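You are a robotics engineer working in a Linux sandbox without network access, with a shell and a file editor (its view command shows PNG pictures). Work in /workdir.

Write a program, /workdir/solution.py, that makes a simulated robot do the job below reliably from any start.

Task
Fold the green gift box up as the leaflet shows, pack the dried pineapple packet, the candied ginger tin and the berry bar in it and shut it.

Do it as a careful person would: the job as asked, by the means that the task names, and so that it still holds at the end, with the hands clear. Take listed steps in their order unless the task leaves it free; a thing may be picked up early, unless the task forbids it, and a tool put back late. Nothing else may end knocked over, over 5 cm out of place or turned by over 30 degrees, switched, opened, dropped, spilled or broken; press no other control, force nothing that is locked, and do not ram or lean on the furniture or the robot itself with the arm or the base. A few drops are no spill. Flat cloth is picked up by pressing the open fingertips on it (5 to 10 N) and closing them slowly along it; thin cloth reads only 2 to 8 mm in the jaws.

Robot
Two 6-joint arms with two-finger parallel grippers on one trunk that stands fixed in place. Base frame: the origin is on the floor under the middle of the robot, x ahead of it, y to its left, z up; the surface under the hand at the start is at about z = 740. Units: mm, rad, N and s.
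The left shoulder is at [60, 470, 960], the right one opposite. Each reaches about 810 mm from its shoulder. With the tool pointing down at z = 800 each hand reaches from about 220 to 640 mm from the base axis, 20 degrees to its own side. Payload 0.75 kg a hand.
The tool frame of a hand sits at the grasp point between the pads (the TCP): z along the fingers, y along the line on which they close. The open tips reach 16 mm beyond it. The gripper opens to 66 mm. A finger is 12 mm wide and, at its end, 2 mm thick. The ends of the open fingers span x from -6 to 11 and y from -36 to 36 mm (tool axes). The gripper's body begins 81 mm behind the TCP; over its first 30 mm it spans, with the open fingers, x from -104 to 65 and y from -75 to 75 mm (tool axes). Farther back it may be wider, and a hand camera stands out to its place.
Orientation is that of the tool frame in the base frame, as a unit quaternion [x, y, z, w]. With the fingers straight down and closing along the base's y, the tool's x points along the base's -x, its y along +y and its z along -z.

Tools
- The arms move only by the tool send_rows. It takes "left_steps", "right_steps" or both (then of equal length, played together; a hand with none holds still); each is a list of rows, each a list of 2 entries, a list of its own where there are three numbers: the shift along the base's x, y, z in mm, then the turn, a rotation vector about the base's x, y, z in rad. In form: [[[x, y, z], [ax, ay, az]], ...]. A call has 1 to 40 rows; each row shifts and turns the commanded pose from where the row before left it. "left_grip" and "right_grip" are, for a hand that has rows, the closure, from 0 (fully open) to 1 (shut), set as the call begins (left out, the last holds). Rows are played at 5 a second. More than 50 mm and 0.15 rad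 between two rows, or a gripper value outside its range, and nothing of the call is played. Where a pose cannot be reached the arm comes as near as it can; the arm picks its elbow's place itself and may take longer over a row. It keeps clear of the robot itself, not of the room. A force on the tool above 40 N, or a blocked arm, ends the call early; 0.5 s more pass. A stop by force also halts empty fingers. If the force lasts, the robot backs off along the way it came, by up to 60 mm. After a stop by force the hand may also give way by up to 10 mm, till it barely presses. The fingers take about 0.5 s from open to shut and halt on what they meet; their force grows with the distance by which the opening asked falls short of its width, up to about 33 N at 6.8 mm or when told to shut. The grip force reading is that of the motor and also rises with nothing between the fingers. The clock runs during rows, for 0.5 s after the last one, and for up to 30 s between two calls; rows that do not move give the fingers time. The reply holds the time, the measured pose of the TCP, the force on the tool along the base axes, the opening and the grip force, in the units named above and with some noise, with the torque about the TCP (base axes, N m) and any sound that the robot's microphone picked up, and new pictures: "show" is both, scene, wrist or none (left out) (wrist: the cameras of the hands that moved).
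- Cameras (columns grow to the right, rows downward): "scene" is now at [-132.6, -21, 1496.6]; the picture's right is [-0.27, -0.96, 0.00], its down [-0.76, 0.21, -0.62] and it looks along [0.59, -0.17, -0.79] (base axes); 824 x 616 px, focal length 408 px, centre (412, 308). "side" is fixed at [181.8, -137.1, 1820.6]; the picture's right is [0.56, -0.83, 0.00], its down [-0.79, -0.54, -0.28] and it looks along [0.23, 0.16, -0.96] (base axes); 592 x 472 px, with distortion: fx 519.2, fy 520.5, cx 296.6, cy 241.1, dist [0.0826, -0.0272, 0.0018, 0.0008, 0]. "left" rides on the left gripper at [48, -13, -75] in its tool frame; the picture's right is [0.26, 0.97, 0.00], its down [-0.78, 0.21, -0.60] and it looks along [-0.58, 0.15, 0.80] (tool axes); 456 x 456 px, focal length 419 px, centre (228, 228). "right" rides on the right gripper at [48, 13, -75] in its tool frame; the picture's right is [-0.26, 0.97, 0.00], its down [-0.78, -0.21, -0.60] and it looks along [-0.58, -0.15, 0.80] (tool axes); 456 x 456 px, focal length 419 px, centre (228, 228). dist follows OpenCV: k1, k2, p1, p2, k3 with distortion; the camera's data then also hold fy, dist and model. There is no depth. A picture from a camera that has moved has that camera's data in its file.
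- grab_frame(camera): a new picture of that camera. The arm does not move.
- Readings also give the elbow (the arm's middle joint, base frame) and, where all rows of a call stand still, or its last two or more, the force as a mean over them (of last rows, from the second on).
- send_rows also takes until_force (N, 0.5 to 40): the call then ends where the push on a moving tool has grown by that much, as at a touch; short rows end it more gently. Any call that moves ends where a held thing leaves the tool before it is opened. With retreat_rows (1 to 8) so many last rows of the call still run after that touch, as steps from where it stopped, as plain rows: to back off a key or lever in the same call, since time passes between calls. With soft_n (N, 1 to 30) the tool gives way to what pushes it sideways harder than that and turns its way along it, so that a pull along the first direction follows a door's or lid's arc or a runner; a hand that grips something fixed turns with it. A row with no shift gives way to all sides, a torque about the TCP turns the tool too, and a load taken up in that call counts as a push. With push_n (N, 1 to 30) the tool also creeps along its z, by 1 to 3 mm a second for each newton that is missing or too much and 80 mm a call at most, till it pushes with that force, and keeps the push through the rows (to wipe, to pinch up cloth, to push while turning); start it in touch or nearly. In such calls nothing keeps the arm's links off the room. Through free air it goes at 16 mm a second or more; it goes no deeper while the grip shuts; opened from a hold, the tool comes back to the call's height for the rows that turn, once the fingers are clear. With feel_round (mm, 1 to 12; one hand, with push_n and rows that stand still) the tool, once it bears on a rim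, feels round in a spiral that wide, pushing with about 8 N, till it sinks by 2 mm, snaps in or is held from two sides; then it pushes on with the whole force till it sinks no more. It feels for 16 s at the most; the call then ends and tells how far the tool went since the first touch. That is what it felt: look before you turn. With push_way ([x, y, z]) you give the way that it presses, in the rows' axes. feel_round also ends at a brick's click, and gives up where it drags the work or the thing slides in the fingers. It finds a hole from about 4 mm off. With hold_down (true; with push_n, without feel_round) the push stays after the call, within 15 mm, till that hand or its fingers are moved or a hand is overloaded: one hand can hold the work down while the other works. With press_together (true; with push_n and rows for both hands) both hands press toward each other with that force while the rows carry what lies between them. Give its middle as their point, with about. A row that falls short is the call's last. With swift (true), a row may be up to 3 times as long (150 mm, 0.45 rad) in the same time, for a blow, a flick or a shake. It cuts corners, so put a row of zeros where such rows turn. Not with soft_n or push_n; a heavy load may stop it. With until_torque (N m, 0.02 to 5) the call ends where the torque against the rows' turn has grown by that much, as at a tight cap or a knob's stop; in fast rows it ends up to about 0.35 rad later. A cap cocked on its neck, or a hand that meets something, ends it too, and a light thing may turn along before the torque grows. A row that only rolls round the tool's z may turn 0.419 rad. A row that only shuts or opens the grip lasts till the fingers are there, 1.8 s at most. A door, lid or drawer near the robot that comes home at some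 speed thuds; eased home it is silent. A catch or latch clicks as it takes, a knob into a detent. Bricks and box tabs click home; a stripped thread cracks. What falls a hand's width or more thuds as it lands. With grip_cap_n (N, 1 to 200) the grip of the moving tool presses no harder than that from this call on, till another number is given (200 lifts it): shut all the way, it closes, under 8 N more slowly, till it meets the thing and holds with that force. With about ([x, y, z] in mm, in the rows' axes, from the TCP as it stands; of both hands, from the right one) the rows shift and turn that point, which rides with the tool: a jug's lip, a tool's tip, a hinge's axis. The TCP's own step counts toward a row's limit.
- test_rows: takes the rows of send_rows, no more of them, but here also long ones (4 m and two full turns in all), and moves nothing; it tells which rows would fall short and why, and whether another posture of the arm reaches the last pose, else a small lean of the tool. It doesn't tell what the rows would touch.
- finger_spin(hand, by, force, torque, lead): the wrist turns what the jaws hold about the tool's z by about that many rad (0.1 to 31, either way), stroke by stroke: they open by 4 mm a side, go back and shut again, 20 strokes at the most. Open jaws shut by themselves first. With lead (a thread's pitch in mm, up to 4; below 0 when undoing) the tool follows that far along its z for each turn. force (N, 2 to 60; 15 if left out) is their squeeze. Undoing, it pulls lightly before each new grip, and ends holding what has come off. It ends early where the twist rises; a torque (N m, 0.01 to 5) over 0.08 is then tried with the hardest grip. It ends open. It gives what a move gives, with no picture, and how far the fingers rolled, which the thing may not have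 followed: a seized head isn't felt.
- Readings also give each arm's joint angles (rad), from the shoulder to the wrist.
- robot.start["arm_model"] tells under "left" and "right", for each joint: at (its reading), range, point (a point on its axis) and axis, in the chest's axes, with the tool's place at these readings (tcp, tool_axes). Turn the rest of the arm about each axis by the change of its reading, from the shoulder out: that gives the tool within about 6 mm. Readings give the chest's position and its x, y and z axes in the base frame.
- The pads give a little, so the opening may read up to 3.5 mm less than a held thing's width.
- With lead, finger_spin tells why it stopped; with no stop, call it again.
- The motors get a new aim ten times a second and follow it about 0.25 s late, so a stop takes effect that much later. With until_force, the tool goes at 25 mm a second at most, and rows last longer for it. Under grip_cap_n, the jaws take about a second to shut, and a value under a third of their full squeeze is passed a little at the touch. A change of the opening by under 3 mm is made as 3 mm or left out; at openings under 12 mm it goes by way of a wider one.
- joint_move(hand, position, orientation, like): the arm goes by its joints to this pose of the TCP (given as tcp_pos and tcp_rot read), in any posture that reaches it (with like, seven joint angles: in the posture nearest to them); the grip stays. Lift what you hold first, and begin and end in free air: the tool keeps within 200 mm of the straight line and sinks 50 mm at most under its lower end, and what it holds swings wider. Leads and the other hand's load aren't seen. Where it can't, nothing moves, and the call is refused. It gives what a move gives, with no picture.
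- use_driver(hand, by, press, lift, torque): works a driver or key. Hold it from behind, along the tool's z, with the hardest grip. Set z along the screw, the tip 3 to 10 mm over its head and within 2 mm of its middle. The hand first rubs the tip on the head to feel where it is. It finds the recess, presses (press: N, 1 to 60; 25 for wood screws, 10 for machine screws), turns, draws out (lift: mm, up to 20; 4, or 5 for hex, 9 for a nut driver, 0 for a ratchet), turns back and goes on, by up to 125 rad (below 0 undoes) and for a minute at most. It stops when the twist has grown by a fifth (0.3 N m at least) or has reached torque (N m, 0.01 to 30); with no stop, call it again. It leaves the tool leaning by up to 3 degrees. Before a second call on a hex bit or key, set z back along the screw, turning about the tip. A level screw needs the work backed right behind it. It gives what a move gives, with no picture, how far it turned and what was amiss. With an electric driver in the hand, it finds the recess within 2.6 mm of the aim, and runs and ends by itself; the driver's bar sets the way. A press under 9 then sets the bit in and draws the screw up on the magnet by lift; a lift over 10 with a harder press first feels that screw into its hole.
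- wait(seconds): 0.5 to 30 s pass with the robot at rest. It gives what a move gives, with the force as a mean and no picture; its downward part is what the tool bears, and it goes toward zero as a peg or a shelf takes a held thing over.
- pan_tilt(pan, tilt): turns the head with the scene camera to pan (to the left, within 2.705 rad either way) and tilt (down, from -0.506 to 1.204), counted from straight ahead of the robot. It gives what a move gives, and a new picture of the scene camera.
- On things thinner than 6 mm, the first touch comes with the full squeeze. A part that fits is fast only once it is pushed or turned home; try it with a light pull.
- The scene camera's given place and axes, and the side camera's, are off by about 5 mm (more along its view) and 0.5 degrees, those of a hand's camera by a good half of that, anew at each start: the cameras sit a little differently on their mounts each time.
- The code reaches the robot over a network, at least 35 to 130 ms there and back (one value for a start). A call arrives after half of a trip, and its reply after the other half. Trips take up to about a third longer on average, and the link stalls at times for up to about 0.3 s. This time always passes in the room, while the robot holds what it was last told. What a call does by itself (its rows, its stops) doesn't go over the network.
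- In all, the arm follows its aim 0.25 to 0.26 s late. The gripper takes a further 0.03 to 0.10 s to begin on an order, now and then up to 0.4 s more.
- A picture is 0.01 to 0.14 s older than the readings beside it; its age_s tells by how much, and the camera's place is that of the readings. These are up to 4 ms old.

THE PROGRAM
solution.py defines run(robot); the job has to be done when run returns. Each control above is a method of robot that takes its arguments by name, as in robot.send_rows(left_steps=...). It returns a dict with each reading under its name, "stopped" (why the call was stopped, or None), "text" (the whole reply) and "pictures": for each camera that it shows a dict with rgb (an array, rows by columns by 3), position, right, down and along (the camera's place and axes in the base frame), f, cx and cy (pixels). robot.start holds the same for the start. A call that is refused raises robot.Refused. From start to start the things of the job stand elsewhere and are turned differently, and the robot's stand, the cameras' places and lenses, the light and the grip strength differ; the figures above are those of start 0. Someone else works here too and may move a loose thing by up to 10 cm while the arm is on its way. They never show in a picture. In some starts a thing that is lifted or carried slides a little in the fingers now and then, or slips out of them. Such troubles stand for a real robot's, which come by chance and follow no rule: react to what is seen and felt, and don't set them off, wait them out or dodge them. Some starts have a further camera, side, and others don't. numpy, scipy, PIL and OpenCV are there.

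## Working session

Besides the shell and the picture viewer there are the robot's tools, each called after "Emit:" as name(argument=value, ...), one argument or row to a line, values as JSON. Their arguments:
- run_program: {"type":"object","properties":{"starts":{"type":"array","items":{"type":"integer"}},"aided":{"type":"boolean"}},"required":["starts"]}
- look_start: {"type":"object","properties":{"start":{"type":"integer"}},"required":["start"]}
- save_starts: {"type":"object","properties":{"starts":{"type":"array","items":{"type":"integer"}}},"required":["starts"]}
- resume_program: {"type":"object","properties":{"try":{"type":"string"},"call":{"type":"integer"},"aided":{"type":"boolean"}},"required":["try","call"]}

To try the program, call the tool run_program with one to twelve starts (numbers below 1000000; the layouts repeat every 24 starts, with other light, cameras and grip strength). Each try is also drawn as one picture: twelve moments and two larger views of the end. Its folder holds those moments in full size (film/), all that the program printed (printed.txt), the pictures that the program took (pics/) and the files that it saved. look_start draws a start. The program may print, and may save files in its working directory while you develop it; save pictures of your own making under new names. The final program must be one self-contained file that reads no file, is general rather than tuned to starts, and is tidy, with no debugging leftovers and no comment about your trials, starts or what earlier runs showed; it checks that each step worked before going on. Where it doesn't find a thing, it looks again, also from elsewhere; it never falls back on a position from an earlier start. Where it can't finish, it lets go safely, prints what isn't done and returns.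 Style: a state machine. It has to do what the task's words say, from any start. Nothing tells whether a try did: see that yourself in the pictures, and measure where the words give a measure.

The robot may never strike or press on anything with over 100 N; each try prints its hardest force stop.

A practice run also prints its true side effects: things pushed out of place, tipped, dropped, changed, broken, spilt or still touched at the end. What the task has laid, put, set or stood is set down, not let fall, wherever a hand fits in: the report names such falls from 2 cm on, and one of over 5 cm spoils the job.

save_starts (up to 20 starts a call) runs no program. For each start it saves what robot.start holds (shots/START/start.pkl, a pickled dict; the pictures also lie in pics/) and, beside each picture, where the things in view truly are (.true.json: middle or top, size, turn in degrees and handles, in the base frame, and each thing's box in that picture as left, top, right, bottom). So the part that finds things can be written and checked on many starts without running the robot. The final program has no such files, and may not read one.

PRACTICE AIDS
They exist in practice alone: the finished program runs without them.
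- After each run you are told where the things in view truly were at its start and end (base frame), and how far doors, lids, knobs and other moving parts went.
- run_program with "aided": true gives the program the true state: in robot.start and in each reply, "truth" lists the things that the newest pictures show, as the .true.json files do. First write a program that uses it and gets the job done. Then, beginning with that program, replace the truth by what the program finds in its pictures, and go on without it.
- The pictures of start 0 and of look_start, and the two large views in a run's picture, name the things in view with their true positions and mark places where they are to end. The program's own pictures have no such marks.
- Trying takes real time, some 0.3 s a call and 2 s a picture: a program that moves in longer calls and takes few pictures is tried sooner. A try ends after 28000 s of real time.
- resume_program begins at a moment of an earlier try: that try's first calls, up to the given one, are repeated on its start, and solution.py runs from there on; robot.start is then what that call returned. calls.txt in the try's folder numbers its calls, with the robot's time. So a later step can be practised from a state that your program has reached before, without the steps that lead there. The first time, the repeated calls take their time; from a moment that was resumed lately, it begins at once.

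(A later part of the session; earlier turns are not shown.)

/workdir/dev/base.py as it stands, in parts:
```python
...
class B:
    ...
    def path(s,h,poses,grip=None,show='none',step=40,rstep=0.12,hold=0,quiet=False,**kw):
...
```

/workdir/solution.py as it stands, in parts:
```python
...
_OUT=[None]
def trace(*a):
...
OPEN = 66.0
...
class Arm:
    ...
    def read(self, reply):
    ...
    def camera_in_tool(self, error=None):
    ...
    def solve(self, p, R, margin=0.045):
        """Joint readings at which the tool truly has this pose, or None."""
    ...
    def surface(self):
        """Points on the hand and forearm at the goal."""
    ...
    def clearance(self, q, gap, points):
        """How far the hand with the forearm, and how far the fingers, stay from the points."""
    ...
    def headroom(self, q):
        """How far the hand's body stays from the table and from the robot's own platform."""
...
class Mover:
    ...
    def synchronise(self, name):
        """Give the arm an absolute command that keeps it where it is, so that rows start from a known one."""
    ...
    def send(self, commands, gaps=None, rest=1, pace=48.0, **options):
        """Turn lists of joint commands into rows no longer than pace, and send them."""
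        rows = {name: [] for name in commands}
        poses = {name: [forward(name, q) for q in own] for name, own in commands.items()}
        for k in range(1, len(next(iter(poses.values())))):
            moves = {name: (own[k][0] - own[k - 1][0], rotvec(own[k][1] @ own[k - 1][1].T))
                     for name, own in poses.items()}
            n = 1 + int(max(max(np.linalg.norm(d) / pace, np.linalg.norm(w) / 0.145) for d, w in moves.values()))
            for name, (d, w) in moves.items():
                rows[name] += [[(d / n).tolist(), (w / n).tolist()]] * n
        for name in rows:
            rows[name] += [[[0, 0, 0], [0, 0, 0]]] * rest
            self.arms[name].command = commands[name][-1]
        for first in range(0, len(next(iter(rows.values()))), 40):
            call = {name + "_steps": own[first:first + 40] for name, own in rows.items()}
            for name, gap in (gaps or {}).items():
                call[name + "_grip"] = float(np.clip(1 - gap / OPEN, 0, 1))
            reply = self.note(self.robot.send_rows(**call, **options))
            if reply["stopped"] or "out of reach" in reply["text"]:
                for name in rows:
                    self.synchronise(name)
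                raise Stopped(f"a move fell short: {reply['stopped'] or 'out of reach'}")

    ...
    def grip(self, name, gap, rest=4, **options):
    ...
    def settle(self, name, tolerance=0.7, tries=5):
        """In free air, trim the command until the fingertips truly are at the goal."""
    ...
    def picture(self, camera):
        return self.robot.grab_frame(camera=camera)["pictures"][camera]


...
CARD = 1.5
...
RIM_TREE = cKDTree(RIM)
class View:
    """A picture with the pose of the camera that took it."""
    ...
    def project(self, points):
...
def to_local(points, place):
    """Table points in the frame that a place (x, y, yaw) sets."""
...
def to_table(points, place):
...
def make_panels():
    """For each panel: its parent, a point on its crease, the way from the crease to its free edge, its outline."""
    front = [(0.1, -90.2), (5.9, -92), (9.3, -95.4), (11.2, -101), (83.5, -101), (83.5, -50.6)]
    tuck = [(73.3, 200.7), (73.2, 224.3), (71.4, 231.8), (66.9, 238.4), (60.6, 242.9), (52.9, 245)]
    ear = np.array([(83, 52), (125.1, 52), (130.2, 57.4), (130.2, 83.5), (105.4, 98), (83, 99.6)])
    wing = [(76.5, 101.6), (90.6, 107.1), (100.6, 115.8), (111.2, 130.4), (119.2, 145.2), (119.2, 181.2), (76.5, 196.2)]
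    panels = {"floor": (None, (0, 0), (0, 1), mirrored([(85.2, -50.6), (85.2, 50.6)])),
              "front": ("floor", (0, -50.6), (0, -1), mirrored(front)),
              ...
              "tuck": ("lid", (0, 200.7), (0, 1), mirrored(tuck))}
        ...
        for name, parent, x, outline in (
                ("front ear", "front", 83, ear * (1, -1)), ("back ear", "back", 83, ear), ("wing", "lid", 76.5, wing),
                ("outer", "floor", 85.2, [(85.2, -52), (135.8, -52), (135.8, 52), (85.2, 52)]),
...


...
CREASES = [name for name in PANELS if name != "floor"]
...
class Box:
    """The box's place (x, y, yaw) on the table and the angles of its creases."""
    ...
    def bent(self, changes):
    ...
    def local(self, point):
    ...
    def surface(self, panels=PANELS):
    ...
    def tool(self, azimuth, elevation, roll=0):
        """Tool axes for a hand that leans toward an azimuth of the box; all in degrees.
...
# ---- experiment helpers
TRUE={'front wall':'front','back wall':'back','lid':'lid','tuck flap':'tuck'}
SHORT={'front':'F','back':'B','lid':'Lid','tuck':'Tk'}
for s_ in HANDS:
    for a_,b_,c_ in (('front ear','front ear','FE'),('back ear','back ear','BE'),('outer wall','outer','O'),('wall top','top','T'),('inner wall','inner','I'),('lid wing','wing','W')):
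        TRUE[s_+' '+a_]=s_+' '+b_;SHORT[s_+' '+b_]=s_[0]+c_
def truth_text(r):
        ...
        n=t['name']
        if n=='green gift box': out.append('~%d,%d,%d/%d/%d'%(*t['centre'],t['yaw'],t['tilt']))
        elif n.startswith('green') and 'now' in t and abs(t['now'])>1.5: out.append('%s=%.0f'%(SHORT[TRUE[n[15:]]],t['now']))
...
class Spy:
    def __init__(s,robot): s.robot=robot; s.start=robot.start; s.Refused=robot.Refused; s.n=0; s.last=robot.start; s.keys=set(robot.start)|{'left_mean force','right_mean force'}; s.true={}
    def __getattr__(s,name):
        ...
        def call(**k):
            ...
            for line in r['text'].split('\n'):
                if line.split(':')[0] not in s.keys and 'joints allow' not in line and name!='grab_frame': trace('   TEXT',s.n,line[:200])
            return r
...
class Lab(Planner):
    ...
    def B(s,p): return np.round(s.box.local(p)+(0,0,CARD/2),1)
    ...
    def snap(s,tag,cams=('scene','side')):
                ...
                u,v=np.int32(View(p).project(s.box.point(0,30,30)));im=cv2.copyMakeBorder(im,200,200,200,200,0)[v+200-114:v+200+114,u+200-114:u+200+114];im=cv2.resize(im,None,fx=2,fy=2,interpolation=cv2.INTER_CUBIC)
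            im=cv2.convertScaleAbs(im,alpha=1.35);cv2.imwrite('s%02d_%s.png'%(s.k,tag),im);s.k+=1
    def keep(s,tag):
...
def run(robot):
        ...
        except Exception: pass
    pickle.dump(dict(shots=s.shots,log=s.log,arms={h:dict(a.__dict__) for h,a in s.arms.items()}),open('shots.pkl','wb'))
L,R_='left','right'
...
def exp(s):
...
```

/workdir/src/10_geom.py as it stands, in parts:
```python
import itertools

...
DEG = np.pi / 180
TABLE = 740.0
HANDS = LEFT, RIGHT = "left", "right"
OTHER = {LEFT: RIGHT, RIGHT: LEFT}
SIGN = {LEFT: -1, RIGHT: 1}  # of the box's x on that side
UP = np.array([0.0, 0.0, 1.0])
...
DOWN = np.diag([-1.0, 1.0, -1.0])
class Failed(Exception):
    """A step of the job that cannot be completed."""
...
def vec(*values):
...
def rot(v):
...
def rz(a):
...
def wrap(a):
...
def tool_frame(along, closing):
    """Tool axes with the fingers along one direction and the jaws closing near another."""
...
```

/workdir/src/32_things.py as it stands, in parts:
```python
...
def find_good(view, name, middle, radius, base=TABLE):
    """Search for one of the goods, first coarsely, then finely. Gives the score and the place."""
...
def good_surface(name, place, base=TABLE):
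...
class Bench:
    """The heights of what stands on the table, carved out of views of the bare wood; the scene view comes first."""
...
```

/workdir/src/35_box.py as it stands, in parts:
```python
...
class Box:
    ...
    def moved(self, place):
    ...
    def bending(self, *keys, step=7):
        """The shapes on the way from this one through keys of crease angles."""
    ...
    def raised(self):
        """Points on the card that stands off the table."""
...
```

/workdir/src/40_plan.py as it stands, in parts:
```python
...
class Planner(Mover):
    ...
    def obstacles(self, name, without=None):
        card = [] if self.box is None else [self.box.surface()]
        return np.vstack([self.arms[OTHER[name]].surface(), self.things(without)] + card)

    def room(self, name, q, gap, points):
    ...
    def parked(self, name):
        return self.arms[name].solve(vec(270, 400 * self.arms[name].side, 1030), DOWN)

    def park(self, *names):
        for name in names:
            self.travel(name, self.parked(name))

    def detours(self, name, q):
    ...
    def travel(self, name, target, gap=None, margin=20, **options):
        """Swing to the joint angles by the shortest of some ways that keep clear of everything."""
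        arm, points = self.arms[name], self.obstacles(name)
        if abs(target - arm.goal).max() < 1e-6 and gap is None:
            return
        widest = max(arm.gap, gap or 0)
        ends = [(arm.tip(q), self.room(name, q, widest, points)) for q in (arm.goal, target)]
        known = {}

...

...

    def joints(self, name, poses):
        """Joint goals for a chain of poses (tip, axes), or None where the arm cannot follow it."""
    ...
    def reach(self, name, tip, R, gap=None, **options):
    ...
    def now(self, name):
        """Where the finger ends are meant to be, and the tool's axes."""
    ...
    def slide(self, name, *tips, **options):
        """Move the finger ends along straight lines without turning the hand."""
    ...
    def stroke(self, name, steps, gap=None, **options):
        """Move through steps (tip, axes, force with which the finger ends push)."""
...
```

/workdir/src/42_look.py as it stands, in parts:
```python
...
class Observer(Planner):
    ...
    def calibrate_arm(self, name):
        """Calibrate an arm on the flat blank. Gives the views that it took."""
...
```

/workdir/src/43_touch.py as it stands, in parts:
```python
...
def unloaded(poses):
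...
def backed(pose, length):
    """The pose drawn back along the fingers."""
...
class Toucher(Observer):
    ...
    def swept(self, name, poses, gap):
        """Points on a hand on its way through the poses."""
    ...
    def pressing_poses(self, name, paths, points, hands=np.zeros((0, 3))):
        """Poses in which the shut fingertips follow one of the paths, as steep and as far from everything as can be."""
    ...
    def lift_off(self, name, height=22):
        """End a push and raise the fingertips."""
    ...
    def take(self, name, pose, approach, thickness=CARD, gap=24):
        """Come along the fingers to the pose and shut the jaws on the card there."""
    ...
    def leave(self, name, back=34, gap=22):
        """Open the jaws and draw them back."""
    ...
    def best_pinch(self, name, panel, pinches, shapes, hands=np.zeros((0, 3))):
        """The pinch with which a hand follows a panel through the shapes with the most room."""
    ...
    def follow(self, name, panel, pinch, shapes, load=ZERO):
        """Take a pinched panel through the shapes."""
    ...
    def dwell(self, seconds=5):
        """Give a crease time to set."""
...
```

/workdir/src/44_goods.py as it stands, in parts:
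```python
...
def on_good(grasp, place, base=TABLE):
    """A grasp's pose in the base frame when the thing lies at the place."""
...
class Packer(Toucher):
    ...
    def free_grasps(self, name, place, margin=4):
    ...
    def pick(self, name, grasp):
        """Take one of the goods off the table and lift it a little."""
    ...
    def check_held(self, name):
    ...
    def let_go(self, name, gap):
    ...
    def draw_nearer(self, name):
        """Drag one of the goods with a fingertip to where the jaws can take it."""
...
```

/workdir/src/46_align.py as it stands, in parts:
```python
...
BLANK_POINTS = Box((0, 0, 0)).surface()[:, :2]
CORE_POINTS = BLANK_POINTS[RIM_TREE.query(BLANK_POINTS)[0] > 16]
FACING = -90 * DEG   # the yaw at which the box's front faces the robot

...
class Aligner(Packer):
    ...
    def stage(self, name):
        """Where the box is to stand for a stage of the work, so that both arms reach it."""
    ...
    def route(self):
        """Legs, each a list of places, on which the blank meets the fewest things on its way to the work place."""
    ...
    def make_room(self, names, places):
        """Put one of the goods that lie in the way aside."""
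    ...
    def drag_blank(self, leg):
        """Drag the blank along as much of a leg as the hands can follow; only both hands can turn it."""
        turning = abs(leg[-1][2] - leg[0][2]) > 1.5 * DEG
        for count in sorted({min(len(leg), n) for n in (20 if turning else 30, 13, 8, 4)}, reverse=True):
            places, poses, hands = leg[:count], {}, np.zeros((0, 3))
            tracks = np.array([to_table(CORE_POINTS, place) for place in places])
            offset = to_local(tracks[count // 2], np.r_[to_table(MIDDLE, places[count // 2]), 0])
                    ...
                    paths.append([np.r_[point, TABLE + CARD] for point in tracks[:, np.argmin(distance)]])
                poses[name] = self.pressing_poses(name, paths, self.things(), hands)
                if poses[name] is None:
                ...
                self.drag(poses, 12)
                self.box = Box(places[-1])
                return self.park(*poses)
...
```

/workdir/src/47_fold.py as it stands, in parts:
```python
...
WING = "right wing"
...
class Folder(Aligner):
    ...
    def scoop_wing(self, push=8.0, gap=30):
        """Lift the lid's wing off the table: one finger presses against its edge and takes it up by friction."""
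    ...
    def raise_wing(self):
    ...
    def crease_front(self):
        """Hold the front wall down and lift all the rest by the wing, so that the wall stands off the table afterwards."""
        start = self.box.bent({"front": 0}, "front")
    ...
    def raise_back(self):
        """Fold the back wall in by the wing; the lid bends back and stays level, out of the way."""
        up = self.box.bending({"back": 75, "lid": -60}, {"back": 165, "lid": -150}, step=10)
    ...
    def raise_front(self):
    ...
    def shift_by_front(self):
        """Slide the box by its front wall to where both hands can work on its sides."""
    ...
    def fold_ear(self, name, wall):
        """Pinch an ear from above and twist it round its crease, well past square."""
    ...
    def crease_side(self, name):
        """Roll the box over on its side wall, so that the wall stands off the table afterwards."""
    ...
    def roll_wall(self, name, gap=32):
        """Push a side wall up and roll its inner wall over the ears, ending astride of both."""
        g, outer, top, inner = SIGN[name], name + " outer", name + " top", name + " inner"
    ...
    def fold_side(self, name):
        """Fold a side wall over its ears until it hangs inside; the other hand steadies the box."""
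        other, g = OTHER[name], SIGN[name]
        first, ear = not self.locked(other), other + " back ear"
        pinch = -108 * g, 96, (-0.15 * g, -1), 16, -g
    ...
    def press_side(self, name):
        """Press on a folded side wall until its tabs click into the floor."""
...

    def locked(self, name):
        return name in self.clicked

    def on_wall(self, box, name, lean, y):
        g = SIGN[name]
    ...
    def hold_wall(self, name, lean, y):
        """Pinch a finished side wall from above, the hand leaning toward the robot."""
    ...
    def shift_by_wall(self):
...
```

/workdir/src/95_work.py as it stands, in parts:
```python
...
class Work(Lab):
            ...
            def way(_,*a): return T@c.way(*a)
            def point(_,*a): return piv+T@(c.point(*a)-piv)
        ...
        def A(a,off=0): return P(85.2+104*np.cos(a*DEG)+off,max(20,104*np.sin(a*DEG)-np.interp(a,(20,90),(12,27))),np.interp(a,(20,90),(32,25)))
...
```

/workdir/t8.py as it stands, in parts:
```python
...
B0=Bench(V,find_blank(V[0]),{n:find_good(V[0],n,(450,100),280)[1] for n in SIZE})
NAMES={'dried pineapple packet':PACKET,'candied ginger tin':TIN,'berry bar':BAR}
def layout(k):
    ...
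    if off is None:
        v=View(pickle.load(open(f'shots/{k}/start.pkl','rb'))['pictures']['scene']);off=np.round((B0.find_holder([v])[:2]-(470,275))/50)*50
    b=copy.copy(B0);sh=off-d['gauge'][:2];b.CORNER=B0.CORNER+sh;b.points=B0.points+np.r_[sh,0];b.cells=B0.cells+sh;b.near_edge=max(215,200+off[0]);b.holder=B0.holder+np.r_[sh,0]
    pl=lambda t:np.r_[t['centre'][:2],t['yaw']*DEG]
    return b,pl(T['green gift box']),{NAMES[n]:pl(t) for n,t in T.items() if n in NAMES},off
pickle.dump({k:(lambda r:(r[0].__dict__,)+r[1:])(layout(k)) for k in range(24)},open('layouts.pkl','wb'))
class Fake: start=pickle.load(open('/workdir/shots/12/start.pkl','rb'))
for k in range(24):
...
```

View /workdir/v/a.png

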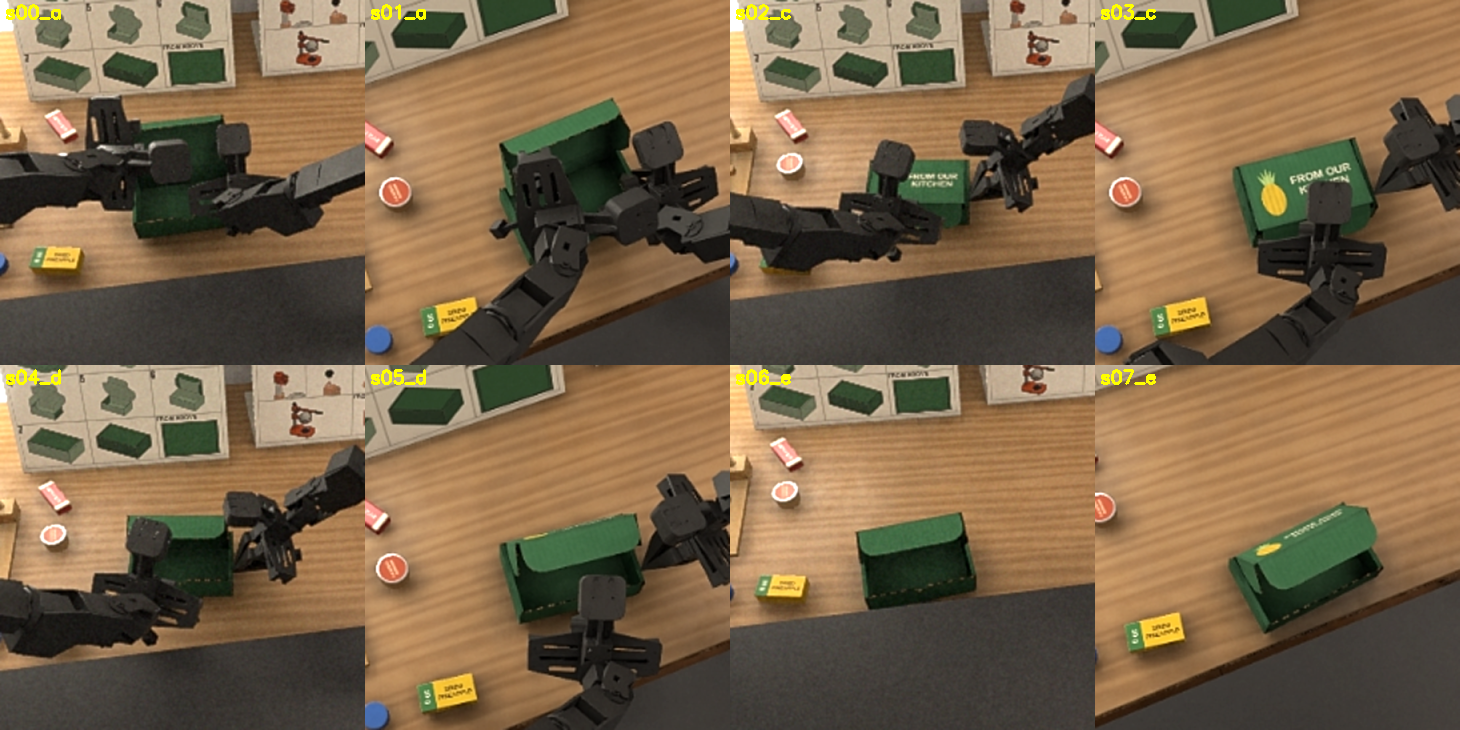

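```bash
cd /workdir && python3 - <<'E'
import re
def sub(f,a,b,n=1):
    s=open(f).read(); assert a in s,(f,a); open(f,'w').write(s.replace(a,b,n))
sub('src/40_plan.py','''        return self.arms[name].solve(vec(270, 400 * self.arms[name].side, 1030), DOWN)
''','''        """Joint angles at which a hand is out of the way and its camera looks at the work place."""
        arm = self.arms[name]
        eye, (at, axes) = vec(290, 350 * arm.side - 15, 1070), arm.camera_in_tool()
        R = tool_frame(vec(430, -15 - 70 * arm.side, TABLE + 20) - eye, UP) @ axes.T
        return arm.solve(eye - R @ at, R)
''')
sub('src/40_plan.py','''            self.travel(name, self.parked(name))
''','''            self.travel(name, self.parked(name), OPEN, rest=2)
''')
sub('src/40_plan.py','''        if abs(target - arm.goal).max() < 1e-6 and gap is None:
            return
        widest = max(arm.gap, gap or 0)
''','''        if abs(target - arm.goal).max() < 1e-6 and (gap is None or abs(gap - arm.gap) < 2):
            return
        widest = max(arm.gap, gap or 0)
''')
sub('src/40_plan.py','''        for name in names:
            self.travel(name, self.parked(name), OPEN, rest=2)
''','''        for name in names:
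            self.travel(name, self.parked(name))
''')
sub('src/40_plan.py','''        return np.vstack([self.arms[OTHER[name]].surface(), self.things(without)] + card)
''','''        card += [good_surface(good, self.in_box(place), TABLE + CARD) for good, place in self.packed.items() if good != without]
        return np.vstack([self.arms[OTHER[name]].surface(), self.things(without)] + card)

    def in_box(self, place):
        """A place in the box's frame as a place on the table."""
        return np.r_[to_table(place[:2], self.box.place), place[2] + self.box.place[2]]
''')
sub('src/46_align.py','''CORE_POINTS = BLANK_POINTS[RIM_TREE.query(BLANK_POINTS)[0] > 16]
''','')
sub('src/46_align.py','''        turning = abs(leg[-1][2] - leg[0][2]) > 1.5 * DEG
''','''        turning = abs(leg[-1][2] - leg[0][2]) > 1.5 * DEG
        core = BLANK_POINTS[(RIM_TREE.query(BLANK_POINTS)[0] > 16) & (self.box.surface()[:, 2] < TABLE + 4)]
''')
sub('src/46_align.py','to_table(CORE_POINTS, place) for place in places])','''to_table(core, place) for place in places])
            points = np.vstack([self.things()] + [self.box.moved(place).raised() for place in places[::3]])''')
sub('src/46_align.py','self.pressing_poses(name, paths, self.things(), hands)','self.pressing_poses(name, paths, points, hands)')
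sub('src/46_align.py','self.box = Box(places[-1])','self.box = self.box.moved(places[-1])')
sub('src/47_fold.py','''    def locked(self, name):
        return name in self.clicked

''','')
sub('src/47_fold.py','first, ear = not self.locked(other), other + " back ear"','first, ear = self.box.angles[other + " outer"] < 60, other + " back ear"')
E
cat > src/48_pack.py <<'E'


# ---------------------------------------------------------------- packing

# Where each of the goods is set down in the box, and the azimuth along which the jaws close there.
SLOTS = {PACKET: (-41, 2, 0), TIN: (47, 2, 90), BAR: (-5, 2, 0)}
PLAY = 5  # by which the jaws open in the box


class Filler(Folder):
    """Puts the goods into the open tray."""

    def way_into_box(self, name, grasp, place):
        """Poses that lower one of the goods into the box. Behind the bar a finger shoves the packet aside."""
        tip, R = on_good(grasp, self.in_box(place), TABLE + CARD)
        aside = self.box.way(6 * (name == BAR), 0)
        return [(tip + UP * height + aside * min(1, height / 10), R) for height in (68, 54, 40, 28, 18, 10, 5, 0)]

    def find_slot(self, name, grasps):
        """The first of the grasps with which one of the goods can be set down in its slot, and its place there."""
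        x, y, closing = SLOTS[name]
        arm, card, things = self.arms[LEFT], self.box.raised(), self.things(name)
        for grasp, turn in itertools.product(grasps, (0, 180)):
            place = vec(x, y, (closing + turn) * DEG - np.arctan2(grasp[1][1, 1], grasp[1][0, 1]))
            goals = self.joints(LEFT, self.way_into_box(name, grasp, place))
            if goals is not None and abs(goals[0][5]) < 2.8:
                body, fingers = arm.clearance(goals[-1], SIZE[name][0] + PLAY, np.vstack([card, things]))
                if min(body, arm.headroom(goals[-1])) > 6 and fingers > -1:
                    return grasp, place
        return None

    def pack(self, name):
        found = self.find_slot(name, self.free_grasps(name, self.see_good(name)))
        if found is None:
            return self.draw_nearer(name)
        self.pick(name, found[0])
        down = self.way_into_box(name, *found)
        self.reach(LEFT, *down[0])
        self.check_held(name)
        self.confirm_box()
        self.settle(LEFT)
        self.stroke(LEFT, unloaded(down[:4]))
        self.settle(LEFT)
        self.stroke(LEFT, unloaded(down[4:]) + [(*down[-1], -1.5 * UP)])
        self.let_go(name, self.arms[LEFT].gap + PLAY + 1)
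        self.packed[name] = found[1]
        self.slide(LEFT, down[-1][0] + 60 * UP, step=12)
E
cat > src/49_lid.py <<'E'


# ---------------------------------------------------------------- the lid

class Closer(Filler):
    """Folds the lid's flaps and shuts the box."""

    def raise_lid(self):
        """Swing the lid, which hangs out backward, upright with a finger behind it."""
        def behind(shape, off=0, x=60, force=0):
            angle = shape.angles["lid"]
            R = shape.tool(np.interp(angle, (-80, 0), (0, -5)), np.interp(angle, (-80, 0), (22, 28)))
            tip = shape.point(x, 170, -np.interp(angle, (-80, -40, 0), (19, 17, 8)) - off, "lid")
            return tip, R, force * shape.way(0, 0, 1, "lid")

        up = self.box.bending({"lid": 15}, step=8)
        down = up[-1].bending({"lid": -15}, step=8)
        self.hold_wall(LEFT, 45, 8)
        self.reach(RIGHT, *behind(up[0], 6, 100)[:2], 0)
        self.stroke(RIGHT, [behind(up[0], 6, 80), behind(up[0], 6)] + [behind(shape, force=1.5) for shape in up], rest=4)
        self.stroke(RIGHT, [behind(shape) for shape in down] + [behind(down[-1], 5, x) for x in (80, 105)])
        self.box = self.box.bent({"lid": -11})
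        self.leave(LEFT, 45)

    def bend_flap(self, name, panel, pinches, there, back):
        """Pinch a flap of the lid, take it through the keys there, let its crease set, and come back through the others."""
        there = self.box.bending(*there)
        back = there[-1].bending(*back)
        holder = self.swept(OTHER[name], [self.on_wall(self.box, OTHER[name], 45, 8)], 8)
        pinch = self.best_pinch(name, panel, pinches, there + back, holder)
        self.hold_wall(OTHER[name], 45, 8)
        self.take(name, self.box.pinch(panel, *pinch), 30)
        self.follow(name, panel, pinch, there)
        self.dwell(4)
        self.follow(name, panel, pinch, back)
        self.leave(name, 36)
        self.leave(OTHER[name], 45)

    def fold_wing(self, name):
        g, wing = SIGN[name], name + " wing"
        pinches = [(107.5 * g, 170, (-g * np.cos(pitch * DEG), -np.sin(pitch * DEG)), 0, flip)
                   for pitch in (60, 70, 80, 90) for flip in (1, -1)]
        self.bend_flap(name, wing, pinches, [{"lid": 0}, {wing: 158}], [{wing: 92}])
        self.box = self.box.bent({"lid": -11, wing: 86})

    def fold_tuck(self):
        pinches = [(-42, 245, (slant, -1), 18, flip) for slant in (0, 0.15, 0.3, 0.5) for flip in (1, -1)]
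        self.bend_flap(LEFT, "tuck", pinches, [{"lid": -10, "tuck": 30}, {"lid": -72, "tuck": 125}],
                       [{"lid": -45, "tuck": 85}, {"lid": -15, "tuck": 70}])

    def hold_rim(self, force=16, gap=7):
        """Press on the outer edge of the right wall, where the hand is clear of the closing lid."""
        R = self.box.tool(0, 45, 90)
        tip, load = self.box.point(86, 5, 51) + R[:, 2] * gap / 2, force * self.box.way(-0.22, 0, -1)
        self.reach(RIGHT, *backed((tip, R), 22), gap)
        self.slide(RIGHT, backed((tip, R), 6)[0])
        self.settle(RIGHT)
        self.stroke(RIGHT, [(tip, R, load * share) for share in (0, 0.3, 0.6, 1)], rest=2)

    def shut_lid(self, gap=38):
        """Bring the lid down with the tuck between the open fingers: one bends the tuck in, the other pushes the lid."""
        def finger_at(point, side, elevation, gap):
            R = rot(self.box.way(1, 0) * (90 - elevation) * DEG) @ self.box.tool(180, 78) @ rz(np.pi)
            return point - side * R[:, 1] * np.sign(R[:, 1] @ self.box.way(0, -1)) * gap / 2, R

        def on_tuck(shape, off=0, force=0):
            lid, tuck = shape.angles["lid"], shape.angles["tuck"]
            elevation = min(180 - lid - np.arcsin(26 * np.sin(tuck * DEG) / gap) / DEG, np.interp(lid, (-10, 40), (70, 90)))
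            return *finger_at(shape.point(15, 226.7, -1 - off, "tuck"), 1, elevation, gap), force * shape.way(0, 0, 1, "tuck")

        def on_lid(shape):
            lid = shape.angles["lid"]
            return (*finger_at(shape.point(15, 170, -1, "lid"), -1, np.interp(lid, (71, 90), (72, 80)), 62),
                    -UP * np.interp(lid, (73, 82, 92), (2, 3, 5)))

        self.hold_rim()
        self.reach(LEFT, *on_tuck(self.box, 16)[:2], gap)
        self.confirm_box()
        self.stroke(LEFT, [on_tuck(self.box, 8)])
        self.settle(LEFT)
        steps, first = [on_tuck(self.box, 3), on_tuck(self.box)], self.box.angles["tuck"]
        for lid, tuck, force in ((25, first, 0.5), (45, first + 10, 1), (50, 95, 1.75), (52, 116, 2.5), (71, 116, 2.5)):
            shapes = self.box.bending({"lid": lid, "tuck": tuck}, step=5)[1:]
            steps, self.box = steps + [on_tuck(shape, 0, force) for shape in shapes], shapes[-1]
        self.stroke(LEFT, steps, rest=2)
        self.grip(LEFT, 62)
        self.stroke(LEFT, [on_lid(shape) for shape in self.box.bending({"lid": 92}, step=3)[1:]], rest=2)
        self.box = self.box.bent({"lid": 90, "tuck": 88})
        self.dwell(4)
        self.lift_off(LEFT, 50)
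        self.stroke(RIGHT, unloaded([self.now(RIGHT), backed(self.now(RIGHT), 30)]))
E
cat > src/50_job.py <<'E'


# ---------------------------------------------------------------- the state machine

class Job(Closer):
    """Each state looks at the work, then either does one step and stays, or passes on to the state it returns."""

    VISITS = 9  # to one state, before the job is given up

    def __init__(self, robot):
        super().__init__(robot)
        self.locked = set()  # the side walls whose tabs are home

    def astray(self, stage, distance, turn):
        miss = self.stage(stage) - self.box.place
        return np.linalg.norm(miss[:2]) > distance or abs(wrap(miss[2])) > turn * DEG

    def survey(self):
        """find the box, the goods and what else stands on the table"""
        for name in HANDS:
            self.synchronise(name)
        self.park(*HANDS)
        scene = self.see_blank()
        found = {name: find_good(scene, name, (450, 50), 330) for name in SIZE}
        self.goods = {name: place for name, (score, place) in found.items() if score > GOOD_SCORE}
        self.bench = Bench([scene], self.box.place, self.goods)
        views = [scene] + self.calibrate_arm(LEFT) + self.calibrate_arm(RIGHT)
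        self.bench = Bench(views, self.box.place, self.goods)
        for name in SIZE:
            self.see_good(name)
        self.bench = Bench(views, self.box.place, self.goods)
        return self.align

    def align_step(self):
        """Clear the way or drag the blank on. Tells whether there was anything to do."""
        legs = self.route() if self.astray("flat", 12, 3) else [[self.box.place]]
        places = [place for leg in legs for place in leg]
        in_the_way = self.in_the_way(places)
        if in_the_way:
            self.make_room(in_the_way, places)
        elif len(places) > 1:
            self.drag_blank(legs[0])
        return bool(in_the_way) or len(places) > 1

    def align(self):
        """bring the flat box to the work place"""
        self.park(*HANDS)
        self.see_blank()
        if self.align_step():
            return self.align
        for name in HANDS:
            self.calibrate_arm(name)
        return self.front_and_back

    def front_and_back(self):
        """fold the front and back walls up"""
        angles = self.look()
        if angles["front"] > 72 and angles["back"] > 62:
            return self.ears
        if angles["back"] < 40 and self.astray("flat", 25, 8):
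            self.align_step()
        elif angles["back"] > 62:
            self.raise_front()
        elif angles[WING] < 17:
            self.scoop_wing()
        elif angles[WING] < 48:
            self.raise_wing()
        elif angles["front"] < 15:
            self.crease_front()
        else:
            self.raise_back()
        return self.front_and_back

    def next_ear(self):
        """The first ear that is not folded in yet."""
        ears = [(name, wall) for name in (RIGHT, LEFT) for wall in ("back", "front")]
        return next((ear for ear in ears if self.box.angles["%s %s ear" % ear] < 74), None)

    def ears(self):
        """fold the four ears in"""
        self.look()
        if self.astray("walls", 22, 7):
            self.shift_by_front()
        elif self.next_ear():
            self.fold_ear(*self.next_ear())
        else:
            return self.sides
        return self.ears

    def sides(self):
        """fold the side walls over the ears"""
        angles = self.look()
        name = next((name for name in (RIGHT, LEFT) if name not in self.locked), None)
        if name is None:
            return self.fill
        clicks = self.clicks
        if angles[name + " top"] + angles[name + " inner"] > 150:
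            self.press_side(name)
        elif self.astray("walls", 22, 7):
            self.shift_by_front()
        elif angles[name + " outer"] < 14:
            self.crease_side(name)
        else:
            self.fold_side(name)
        if self.clicks > clicks:
            self.locked.add(name)
        return self.sides

    def fill(self):
        """pack the goods"""
        self.look()
        name = next((name for name in SIZE if name not in self.packed), None)
        if self.astray("lid", 12, 5):
            self.shift_by_wall()
        elif name:
            self.pack(name)
        else:
            return self.lid
        return self.fill

    def lid(self):
        """fold the lid's flaps and shut the box"""
        angles = self.look()
        if angles["lid"] > 84:
            return None
        if self.astray("lid", 14, 6):
            self.shift_by_wall()
        elif angles["lid"] < -30:
            self.raise_lid()
        elif angles["right wing"] < 79:
            self.fold_wing(RIGHT)
        elif angles["left wing"] < 79:
            self.fold_wing(LEFT)
        elif angles["tuck"] < 50:
            self.fold_tuck()
        else:
            self.shut_lid()
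        return self.lid

    def free_hands(self):
        """Let go of the card and draw both hands back."""
        for name in HANDS:
            try:
                if self.arms[name].tip()[2] < TABLE + 200:
                    self.leave(name, 35, max(22, self.arms[name].gap + 8))
                self.arms[name].carried = None
            except Failed:
                continue

    def run(self):
        state, visits = self.survey, collections.Counter()
        while state is not None:
            visits[state] += 1
            if visits[state] > 2 * self.VISITS:
                print("Not done: could not", state.__doc__)
                return
            try:
                state = state()
            except Failed as trouble:
                print("Trying again:", trouble)
                self.free_hands()
E
sed -i 's/^import itertools$/import collections\nimport itertools/' src/10_geom.py
mkdir -p old_exp && git mv 2>/dev/null; mv src/95_work.py src/90_exp.py old_exp/; mv an*.py t[1-5].py off.py old_exp/
cat > src/90_exp.py <<'E'


# ---- experiment helpers
import traceback, os
TRUE={'front wall':'front','back wall':'back','lid':'lid','tuck flap':'tuck'}
SHORT={'front':'F','back':'B','lid':'Lid','tuck':'Tk'}
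for s_ in HANDS:
    for a_,b_,c_ in (('front ear','front ear','FE'),('back ear','back ear','BE'),('outer wall','outer','O'),('wall top','top','T'),('inner wall','inner','I'),('lid wing','wing','W')):
        TRUE[s_+' '+a_]=s_+' '+b_;SHORT[s_+' '+b_]=s_[0]+c_
def angle_text(A): return ' '.join('%s=%.0f'%(SHORT[n],A[n]) for n in CREASES if abs(A.get(n,0))>1.5)
def truth_text(r):
    T=r.get('truth',[])
    return ' '.join(['~%d,%d,%d/%d/%d'%(*t['centre'],t['yaw'],t['tilt']) for t in T if t['name']=='green gift box']+[angle_text({TRUE[t['name'][15:]]:t['now'] for t in T if t['name'].startswith('green gift box') and 'now' in t})])
def good_name(n): return next((g for g,k in ((PACKET,'pineapple'),(TIN,'ginger'),(BAR,'berry')) if k in n),None)
class Spy:
    def __init__(s,robot): s.robot=robot; s.start=robot.start; s.Refused=robot.Refused; s.n=0; s.last=robot.start; s.keys=set(robot.start)|{'left_mean force','right_mean force'}; s.true={t['name']:t for t in robot.start.get('truth',[])}; s.job=None
    def __getattr__(s,name):
        f=getattr(s.robot,name)
        def call(**k):
            r=f(**k); s.last=r; s.n+=1
            for t in r.get('truth',[]): s.true[t['name']]=t
            for line in r['text'].split('\n'):
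                if line.split(':')[0] not in s.keys and 'joints allow' not in line and name!='grab_frame': trace('   TEXT',s.n,line[:160])
            if name=='send_rows' and s.job is not None:
                j=s.job
                for h in HANDS:
                    if h+'_steps' in k:
                        a=j.arms[h];a.read(r);B=(lambda p:np.round(j.box.local(p)+(0,0,CARD/2),1)) if j.box is not None else np.round
                        print(s.n,[f.name for f in traceback.extract_stack()[:-1] if f.name not in('send','play','stroke','go','call','wrapped','run','exp','<module>')][-3:],h[0],B(a.tip(a.goal)),'is',B(a.tip()),'gap',a.gap,'F',np.round(rz(-j.box.place[2])@a.force) if j.box is not None else '',truth_text(r),file=j.detail,flush=True)
            return r
        return call
STEPS='scoop_wing raise_wing crease_front raise_back raise_front shift_by_front fold_ear crease_side fold_side press_side shift_by_wall pack raise_lid fold_wing fold_tuck shut_lid drag_blank make_room draw_nearer free_hands calibrate_arm'.split()
def logged(n):
    def wrapped(s,*a,**k):
        trace('STEP',n,*[x for x in a if isinstance(x,str)],'call',s.robot.n);s.step=n+' '+' '.join(x for x in a if isinstance(x,str));s.stale=True
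        try: return getattr(super(Lab,s),n)(*a,**k)
        except Failed as e:
            trace('FAILED',e,[f.name for f in traceback.extract_tb(e.__traceback__)][1:]);s.fails+=1
            if s.fails>s.max_fails: raise KeyboardInterrupt
            raise
    return wrapped
class Lab(Job):
    max_fails=3;until=None;use_truth=True
    def __init__(s,robot):
        _OUT[0]=open('out.txt','w');s.detail=open('detail.txt','w'); super().__init__(Spy(robot)); s.robot.job=s; s.shots=[]; s.gauge=None; s.step='';s.stale=True;s.fails=0;s.k=0
    def play(s,goals,gaps=None,*a,**k):
        if s.box is not None:
            for h,g in goals.items():
                o=s.arms[OTHER[h]];A=s.arms[h];gap=(gaps or {}).get(h,A.gap);os_=o.surface();th=s.things()
                w={'hands':min(min(A.clearance(q,gap,os_)) for q in g[::2]),'fixed':min(A.headroom(q) for q in g),'things':min(A.clearance(q,gap,th)[0] for q in g[::2])}
                w={n:round(x) for n,x in w.items() if x<5}
                if w: trace('   NEAR',s.robot.n+1,h,w)
        super().play(goals,gaps,*a,**k)
    def true_place(s):
        t=s.robot.true['green gift box'];return vec(t['centre'][0],t['centre'][1],t['yaw']*DEG)
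    def true_box(s):
        return Box(s.true_place()+s.gauge,{TRUE[n[15:]]:t['now'] for n,t in s.robot.true.items() if n.startswith('green gift box') and 'now' in t})
    def true_goods(s):
        return {good_name(n):np.r_[np.array(t['centre'][:2])+s.gauge[:2],t['centre'][2],t.get('yaw',0),t.get('tilt',0)] for n,t in s.robot.true.items() if good_name(n) and 'centre' in t}
    def see_blank(s):
        v=super().see_blank()
        if 'green gift box' in s.robot.true:
            s.gauge=s.box.place-s.true_place();s.gauge[2]=wrap(s.gauge[2]);trace('blank',s.box.place[:2],round(s.box.place[2]/DEG,1),'gauge',s.gauge[:2],round(s.gauge[2]/DEG,1));s.gauge[2]=0
        return v
    def see_good(s,name):
        p=super().see_good(name);trace('  good',name,p[:2],round(p[2]/DEG),'true',s.true_goods().get(name) if s.gauge is not None else '');return p
    def record(s,kind,pics):
        s.shots.append(dict(kind=kind,step=s.step,n=s.robot.n,pics=pics,true=dict(s.robot.true),gauge=s.gauge,guess=(s.box.place,s.box.angles),arms={h:dict(a.__dict__) for h,a in s.arms.items()},goods=dict(s.goods),packed=dict(s.packed)))
    def look(s):
        if not s.stale: return s.box.angles
        for h in HANDS: s.travel(h,s.parked(h));
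        for h in HANDS: s.travel(h,s.parked(h),OPEN,rest=3)
        pics={c:s.robot.grab_frame(camera=c)['pictures'][c] for c in ('scene',LEFT,RIGHT)}
        s.record('look',pics);s.box=s.true_box();s.stale=False
        trace('LOOK',s.box.place[:2],round(s.box.place[2]/DEG),angle_text(s.box.angles),*['%s:%s'%(g[:3],np.round(np.r_[to_local(p[:2],s.box.place),p[2:]])) for g,p in s.true_goods().items() if g in s.packed])
        s.keep()
        if s.until and s.until(s): raise KeyboardInterrupt
        return s.box.angles
    def confirm_box(s):
        s.record('confirm',{'scene':s.robot.grab_frame(camera='scene')['pictures']['scene']})
        d=s.true_place()+s.gauge-s.box.place
        if np.linalg.norm(d[:2])>10 or abs(wrap(d[2]))>6*DEG: raise Failed('the box has moved %s'%d)
    def keep(s):
        d={k:v for k,v in s.__dict__.items() if k in('goods','packed','gauge','locked','clicks')}
        pickle.dump(dict(d=d,arms={h:dict(a.__dict__) for h,a in s.arms.items()},box=(s.box.place,s.box.angles),n=s.robot.n,true=s.robot.true),open('state_%d.pkl'%s.robot.n,'wb'))
        if not os.path.exists('bench.pkl'): pickle.dump(s.bench.__dict__,open('bench.pkl','wb'))
    def load(s,run,n):
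        d=pickle.load(open('/workdir/runs/%s/state_%d.pkl'%(run,n),'rb'));s.__dict__.update(d['d']);s.box=Box(*d['box']);s.robot.n=d['n'];s.robot.true=d['true'];s.stale=False
        s.bench=Bench.__new__(Bench);s.bench.__dict__.update(pickle.load(open('/workdir/runs/%s/bench.pkl'%run,'rb')))
        for h in HANDS: s.arms[h].__dict__.update(d['arms'][h])
    def run_from(s,state):
        s.survey=state;s.run()
    def snap(s,tag,cams=('scene',)):
        for c in cams:
            p=s.robot.grab_frame(camera=c)['pictures'][c];im=p['rgb'][...,::-1]
            if c in('scene','side'):
                u,v=np.int32(View(p).project(s.box.point(0,30,30)));im=cv2.copyMakeBorder(im,200,200,200,200,0)[v+200-114:v+200+114,u+200-114:u+200+114];im=cv2.resize(im,None,fx=2,fy=2,interpolation=cv2.INTER_CUBIC)
            cv2.imwrite('s%02d_%s.png'%(s.k,tag),cv2.convertScaleAbs(im,alpha=1.35));s.k+=1
for n_ in STEPS: setattr(Lab,n_,logged(n_))
def run(robot):
    if 'left' not in robot.start.get('pictures',{}) or 'right' not in robot.start['pictures']:
        st=pickle.load(open('/workdir/shots/12/start.pkl','rb'));robot.start.update({k:v for k,v in st.items() if k not in robot.start or k=='pictures'})
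    s=Lab(robot);t0=time.time()
    try: exp(s)
    except (Exception,KeyboardInterrupt):
        e=sys.exc_info();trace('ABORT',repr(e[1])[:200],[(f.name,f.lineno) for f in traceback.extract_tb(e[2])][1:] if e[0] is not KeyboardInterrupt else '')
    trace('END calls',s.robot.n,'real',round(time.time()-t0),'cpu',round(time.process_time()))
    pickle.dump(s.shots,open('shots.pkl','wb'))
E
cat > mk.sh <<'E'
#!/bin/bash
cd /workdir; cat src/[0-5]*.py src/90_exp.py - > solution.py; python3 -m py_compile solution.py
E
sed -i 's/\[0-4\]/[0-5]/' lib.py; cat t8.py
```

```text
exec(open('/workdir/lib.py').read())
import json,copy
d=pickle.load(open('runs/071_start0/survey.pkl','rb'));V=views_of(d)
B0=Bench(V,find_blank(V[0]),{n:find_good(V[0],n,(450,100),280)[1] for n in SIZE})
NAMES={'dried pineapple packet':PACKET,'candied ginger tin':TIN,'berry bar':BAR}
def layout(k):
    T={}
    for f in glob.glob(f'shots/{k}/pics/*.true.json')+[g for j in (124,225,326,427,528,629,730,831,932,1033,1134,1235,1336,1437,1538,1639,1740,1841,1942,2043) if j%24==k for g in glob.glob(f'shots/{j}/pics/*.true.json')]:
        for t in json.load(open(f))['things']:
            if 'centre' in t and 'size' in t: T[t['name']]=t
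    off=None
    for n,c in (('chard marker',(365,275)),('kale marker',(415,275)),('filler cap',(280,240)),('basil marker',(465,275)),('vent cap',(420,-525)),('level float',(275,315))):
        if n in T: off=np.array(T[n]['centre'][:2])-c
    if off is None:
        v=View(pickle.load(open(f'shots/{k}/start.pkl','rb'))['pictures']['scene']);off=np.round((B0.find_holder([v])[:2]-(470,275))/50)*50
    b=copy.copy(B0);sh=off-d['gauge'][:2];b.CORNER=B0.CORNER+sh;b.points=B0.points+np.r_[sh,0];b.cells=B0.cells+sh;b.near_edge=max(215,200+off[0]);b.holder=B0.holder+np.r_[sh,0]
    pl=lambda t:np.r_[t['centre'][:2],t['yaw']*DEG]
    return b,pl(T['green gift box']),{NAMES[n]:pl(t) for n,t in T.items() if n in NAMES},off
pickle.dump({k:(lambda r:(r[0].__dict__,)+r[1:])(layout(k)) for k in range(24)},open('layouts.pkl','wb'))
class Fake: start=pickle.load(open('/workdir/shots/12/start.pkl','rb'))
for k in range(24):
    s=Packer(Fake());s.bench,place,s.goods,off=layout(k);s.box=Box(place)
    for h in HANDS: s.arms[h].goal=s.parked(h)
    out=[]
    for n,p in s.goods.items():
        G=s.free_grasps(n,p);out.append('%s(%d,%d) n=%d lean %s'%(n[:3],*p[:2],len(G),round(np.arccos(-G[0][1][2,2])/DEG) if G else 'NONE'))
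    print(k,off,' | '.join(out))
```

```bash
cd /workdir && cat > dry.py <<'E'
# kinematic dry run over layouts: python3 dry.py [-v] k...
import sys,os,pickle,time
exec(open('/workdir/lib.py').read());exec(open('/workdir/src/90_exp.py').read());os.makedirs('/tmp/dry',exist_ok=True);os.chdir('/tmp/dry')
LAY=pickle.load(open('/workdir/layouts.pkl','rb'))
class Fake:
    start=pickle.load(open('/workdir/shots/12/start.pkl','rb'));Refused=KeyError
    def wait(s,**k): return s.start
class Dry(Lab):
    max_fails=0
    def send(s,commands,gaps=None,*a,**k):
        for h in commands: s.arms[h].q=s.arms[h].goal;s.arms[h].command=commands[h][-1]
        for h,g in (gaps or {}).items(): s.arms[h].gap=g if g else (5.6 if 'hold_wall' in [f.name for f in traceback.extract_stack()] else 1)
        s.robot.n+=1
    def note(s,r): return r
    def synchronise(s,h): pass
    def see_blank(s): pass
    def see_good(s,n): return s.goods[n]
    def calibrate_arm(s,h): pass
    def check_held(s,n): pass
    def hand_view(s,*a): return None
    def confirm_box(s): pass
    def press_side(s,h): super().press_side(h);s.clicks+=1
    def look(s): s.park(*HANDS);return s.box.angles
    def fold_side(s,h): super().fold_side(h)
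    def raise_front(s): super().raise_front();s.box=s.box.bent({'front':88})
find_good=lambda v,n,p,r:(1,p)
for k in [int(a) for a in sys.argv[1:] if a[0]!='-']:
    s=Dry(Fake());_OUT[0]=open('log%d.txt'%k,'w');t0=time.time()
    s.bench=Bench.__new__(Bench);s.bench.__dict__.update(LAY[k][0]);s.box=Box(LAY[k][1]);s.goods=dict(LAY[k][2])
    for h in HANDS: s.arms[h].q=s.arms[h].goal=s.parked(h)
    try: s.run_from(s.align)
    except KeyboardInterrupt: pass
    L=open('log%d.txt'%k).read().split('\n')
    if '-v' in sys.argv: print('\n'.join(L))
    else: print(k,'calls',s.robot.n,'t',round(time.time()-t0),' '.join(l.split()[1][:4] for l in L if l.split()[1:2] and l.split()[1] in('drag_blank','make_room','draw_nearer')),'|',*[l for l in L if 'FAILED' in l],'NEAR',sum('NEAR' in l for l in L),flush=True)
E
python3 dry.py -v 12 2>&1 | cut -c1-200 | tail -90
```

```text
STEP drag_blank call 0
drag right [0. 0. 0.] [-0.6  0.3  0.3]
STEP drag_blank call 5
drag left [0. 0. 0.] [ 1.1 -0.7 -0.2]
drag right [0. 0. 0.] [-0.6  0.3  0.3]
STEP scoop_wing call 14
   NEAR 19 right {'things': 3}
   NEAR 20 right {'things': 3}
STEP raise_wing call 24
   NEAR 27 right {'things': 0}
   NEAR 28 right {'things': 0}
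STEP crease_front call 33
  take right 1
STEP raise_back call 48
  take right 1
STEP raise_front call 62
STEP shift_by_front call 71
  pinch right front (40, (35, -101, (0, 1), 16, 1))
  take right 1
STEP fold_ear right back call 79
  pinch right right back ear (np.float64(28.83728292679523), (118, 90, (-0.17, -1), 12, 1))
  take right 1
STEP fold_ear right front call 93
  pinch right right front ear (np.float64(31.95607690925901), (118, -90, (-0.05, 1), 12, 1))
  take right 1
STEP fold_ear left back call 107
  pinch left left back ear (40, (-118, 90, (0.05, -1), 12, -1))
  take left 1
STEP fold_ear left front call 121
  pinch left left front ear (40, (-118, -90, (0.17, 1), 12, -1))
  take left 1
STEP crease_side right call 135
  pinch right front (np.float64(35.81964441394071), (35, -101, (0.27, 1), 20, -1))
  take right 1
STEP fold_side right call 145
  take left 1
STEP press_side right call 168
STEP crease_side left call 172
  pinch left front (40, (-35, -101, (-0.1, 1), 20, 1))
  take left 1
STEP fold_side left call 182
  take right 5.6
STEP press_side left call 205
STEP shift_by_wall call 209
  take left 5.6
STEP pack pineapple packet call 218
STEP pack ginger tin call 228
STEP pack berry bar call 238
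STEP raise_lid call 248
  take left 5.6
STEP fold_wing right call 260
  pinch right right wing (np.float64(16.892410719436015), (107.5, 170, (np.float64(-6.123233995736766e-17), np.float64(-1.0)), 0, 1))
  take left 5.6
  take right 1
STEP fold_wing left call 278
  pinch left left wing (np.float64(19.199999999999932), (-107.5, 170, (np.float64(6.123233995736766e-17), np.float64(-1.0)), 0, -1))
  take right 5.6
  take left 1
STEP fold_tuck call 296
  pinch left tuck (np.float64(10.071579924322847), (-42, 245, (0.3, -1), 18, -1))
  take right 5.6
  take left 1
STEP shut_lid call 314
```

```bash
cd /workdir && (OMP_NUM_THREADS=1 python3 dry.py 0 1 2 3 4 5 6 7 8 9 10 11 > /tmp/d1.txt 2>&1 &  OMP_NUM_THREADS=1 python3 dry.py 12 13 14 15 16 17 18 19 20 21 22 23 > /tmp/d2.txt 2>&1; wait); cat /tmp/d1.txt /tmp/d2.txt | cut -c1-250
```

```text
0 calls 280 t 30 make make drag drag drag drag drag draw draw | FAILED the berry bar is out of reach ['draw_nearer'] NEAR 2
1 calls 163 t 19 make make drag drag | FAILED the left hand does not reach [416.  38. 801.] ['fold_side', 'take', 'reach'] NEAR 0
2 calls 327 t 20 drag drag | NEAR 5
3 calls 332 t 21 drag draw draw | NEAR 0
4 calls 261 t 31 drag drag drag drag drag draw | FAILED the berry bar is out of reach ['draw_nearer'] NEAR 4
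5 calls 332 t 20 drag drag draw | NEAR 4
6 calls 298 t 33 make make make drag drag drag drag drag drag drag draw | FAILED the berry bar is out of reach ['draw_nearer'] NEAR 2
7 calls 332 t 23 drag draw draw | NEAR 4
8 calls 236 t 23 make drag drag drag draw | FAILED the pineapple packet is out of reach ['draw_nearer'] NEAR 4
9 calls 331 t 22 drag drag | NEAR 0
10 calls 260 t 27 make make make drag draw | FAILED the berry bar is out of reach ['draw_nearer'] NEAR 2
11 calls 340 t 22 make make drag | NEAR 0
12 calls 327 t 23 drag drag | NEAR 4
13 calls 341 t 27 make drag drag draw | NEAR 6
14 calls 350 t 26 make drag drag drag drag | NEAR 5
15 calls 260 t 25 make make drag draw | FAILED the left hand finds no free way to [370.  37. 821.] ['pack', 'reach', 'travel'] NEAR 0
16 calls 177 t 21 make make draw make drag drag drag | FAILED the left hand does not reach [416.  38. 801.] ['fold_side', 'take', 'reach'] NEAR 0
17 calls 163 t 16 make make drag drag | FAILED the left hand does not reach [416.  38. 801.] ['fold_side', 'take', 'reach'] NEAR 0
18 calls 245 t 31 make make drag drag drag draw | FAILED the pineapple packet is out of reach ['draw_nearer'] NEAR 0
19 calls 332 t 23 drag drag draw | NEAR 5
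20 calls 327 t 20 drag draw | NEAR 0
21 calls 331 t 22 make drag | NEAR 4
22 calls 246 t 42 make drag drag drag draw | FAILED the ginger tin is out of reach ['draw_nearer'] NEAR 0
23 calls 237 t 24 make drag drag draw | FAILED the ginger tin is out of reach ['draw_nearer'] NEAR 0
```

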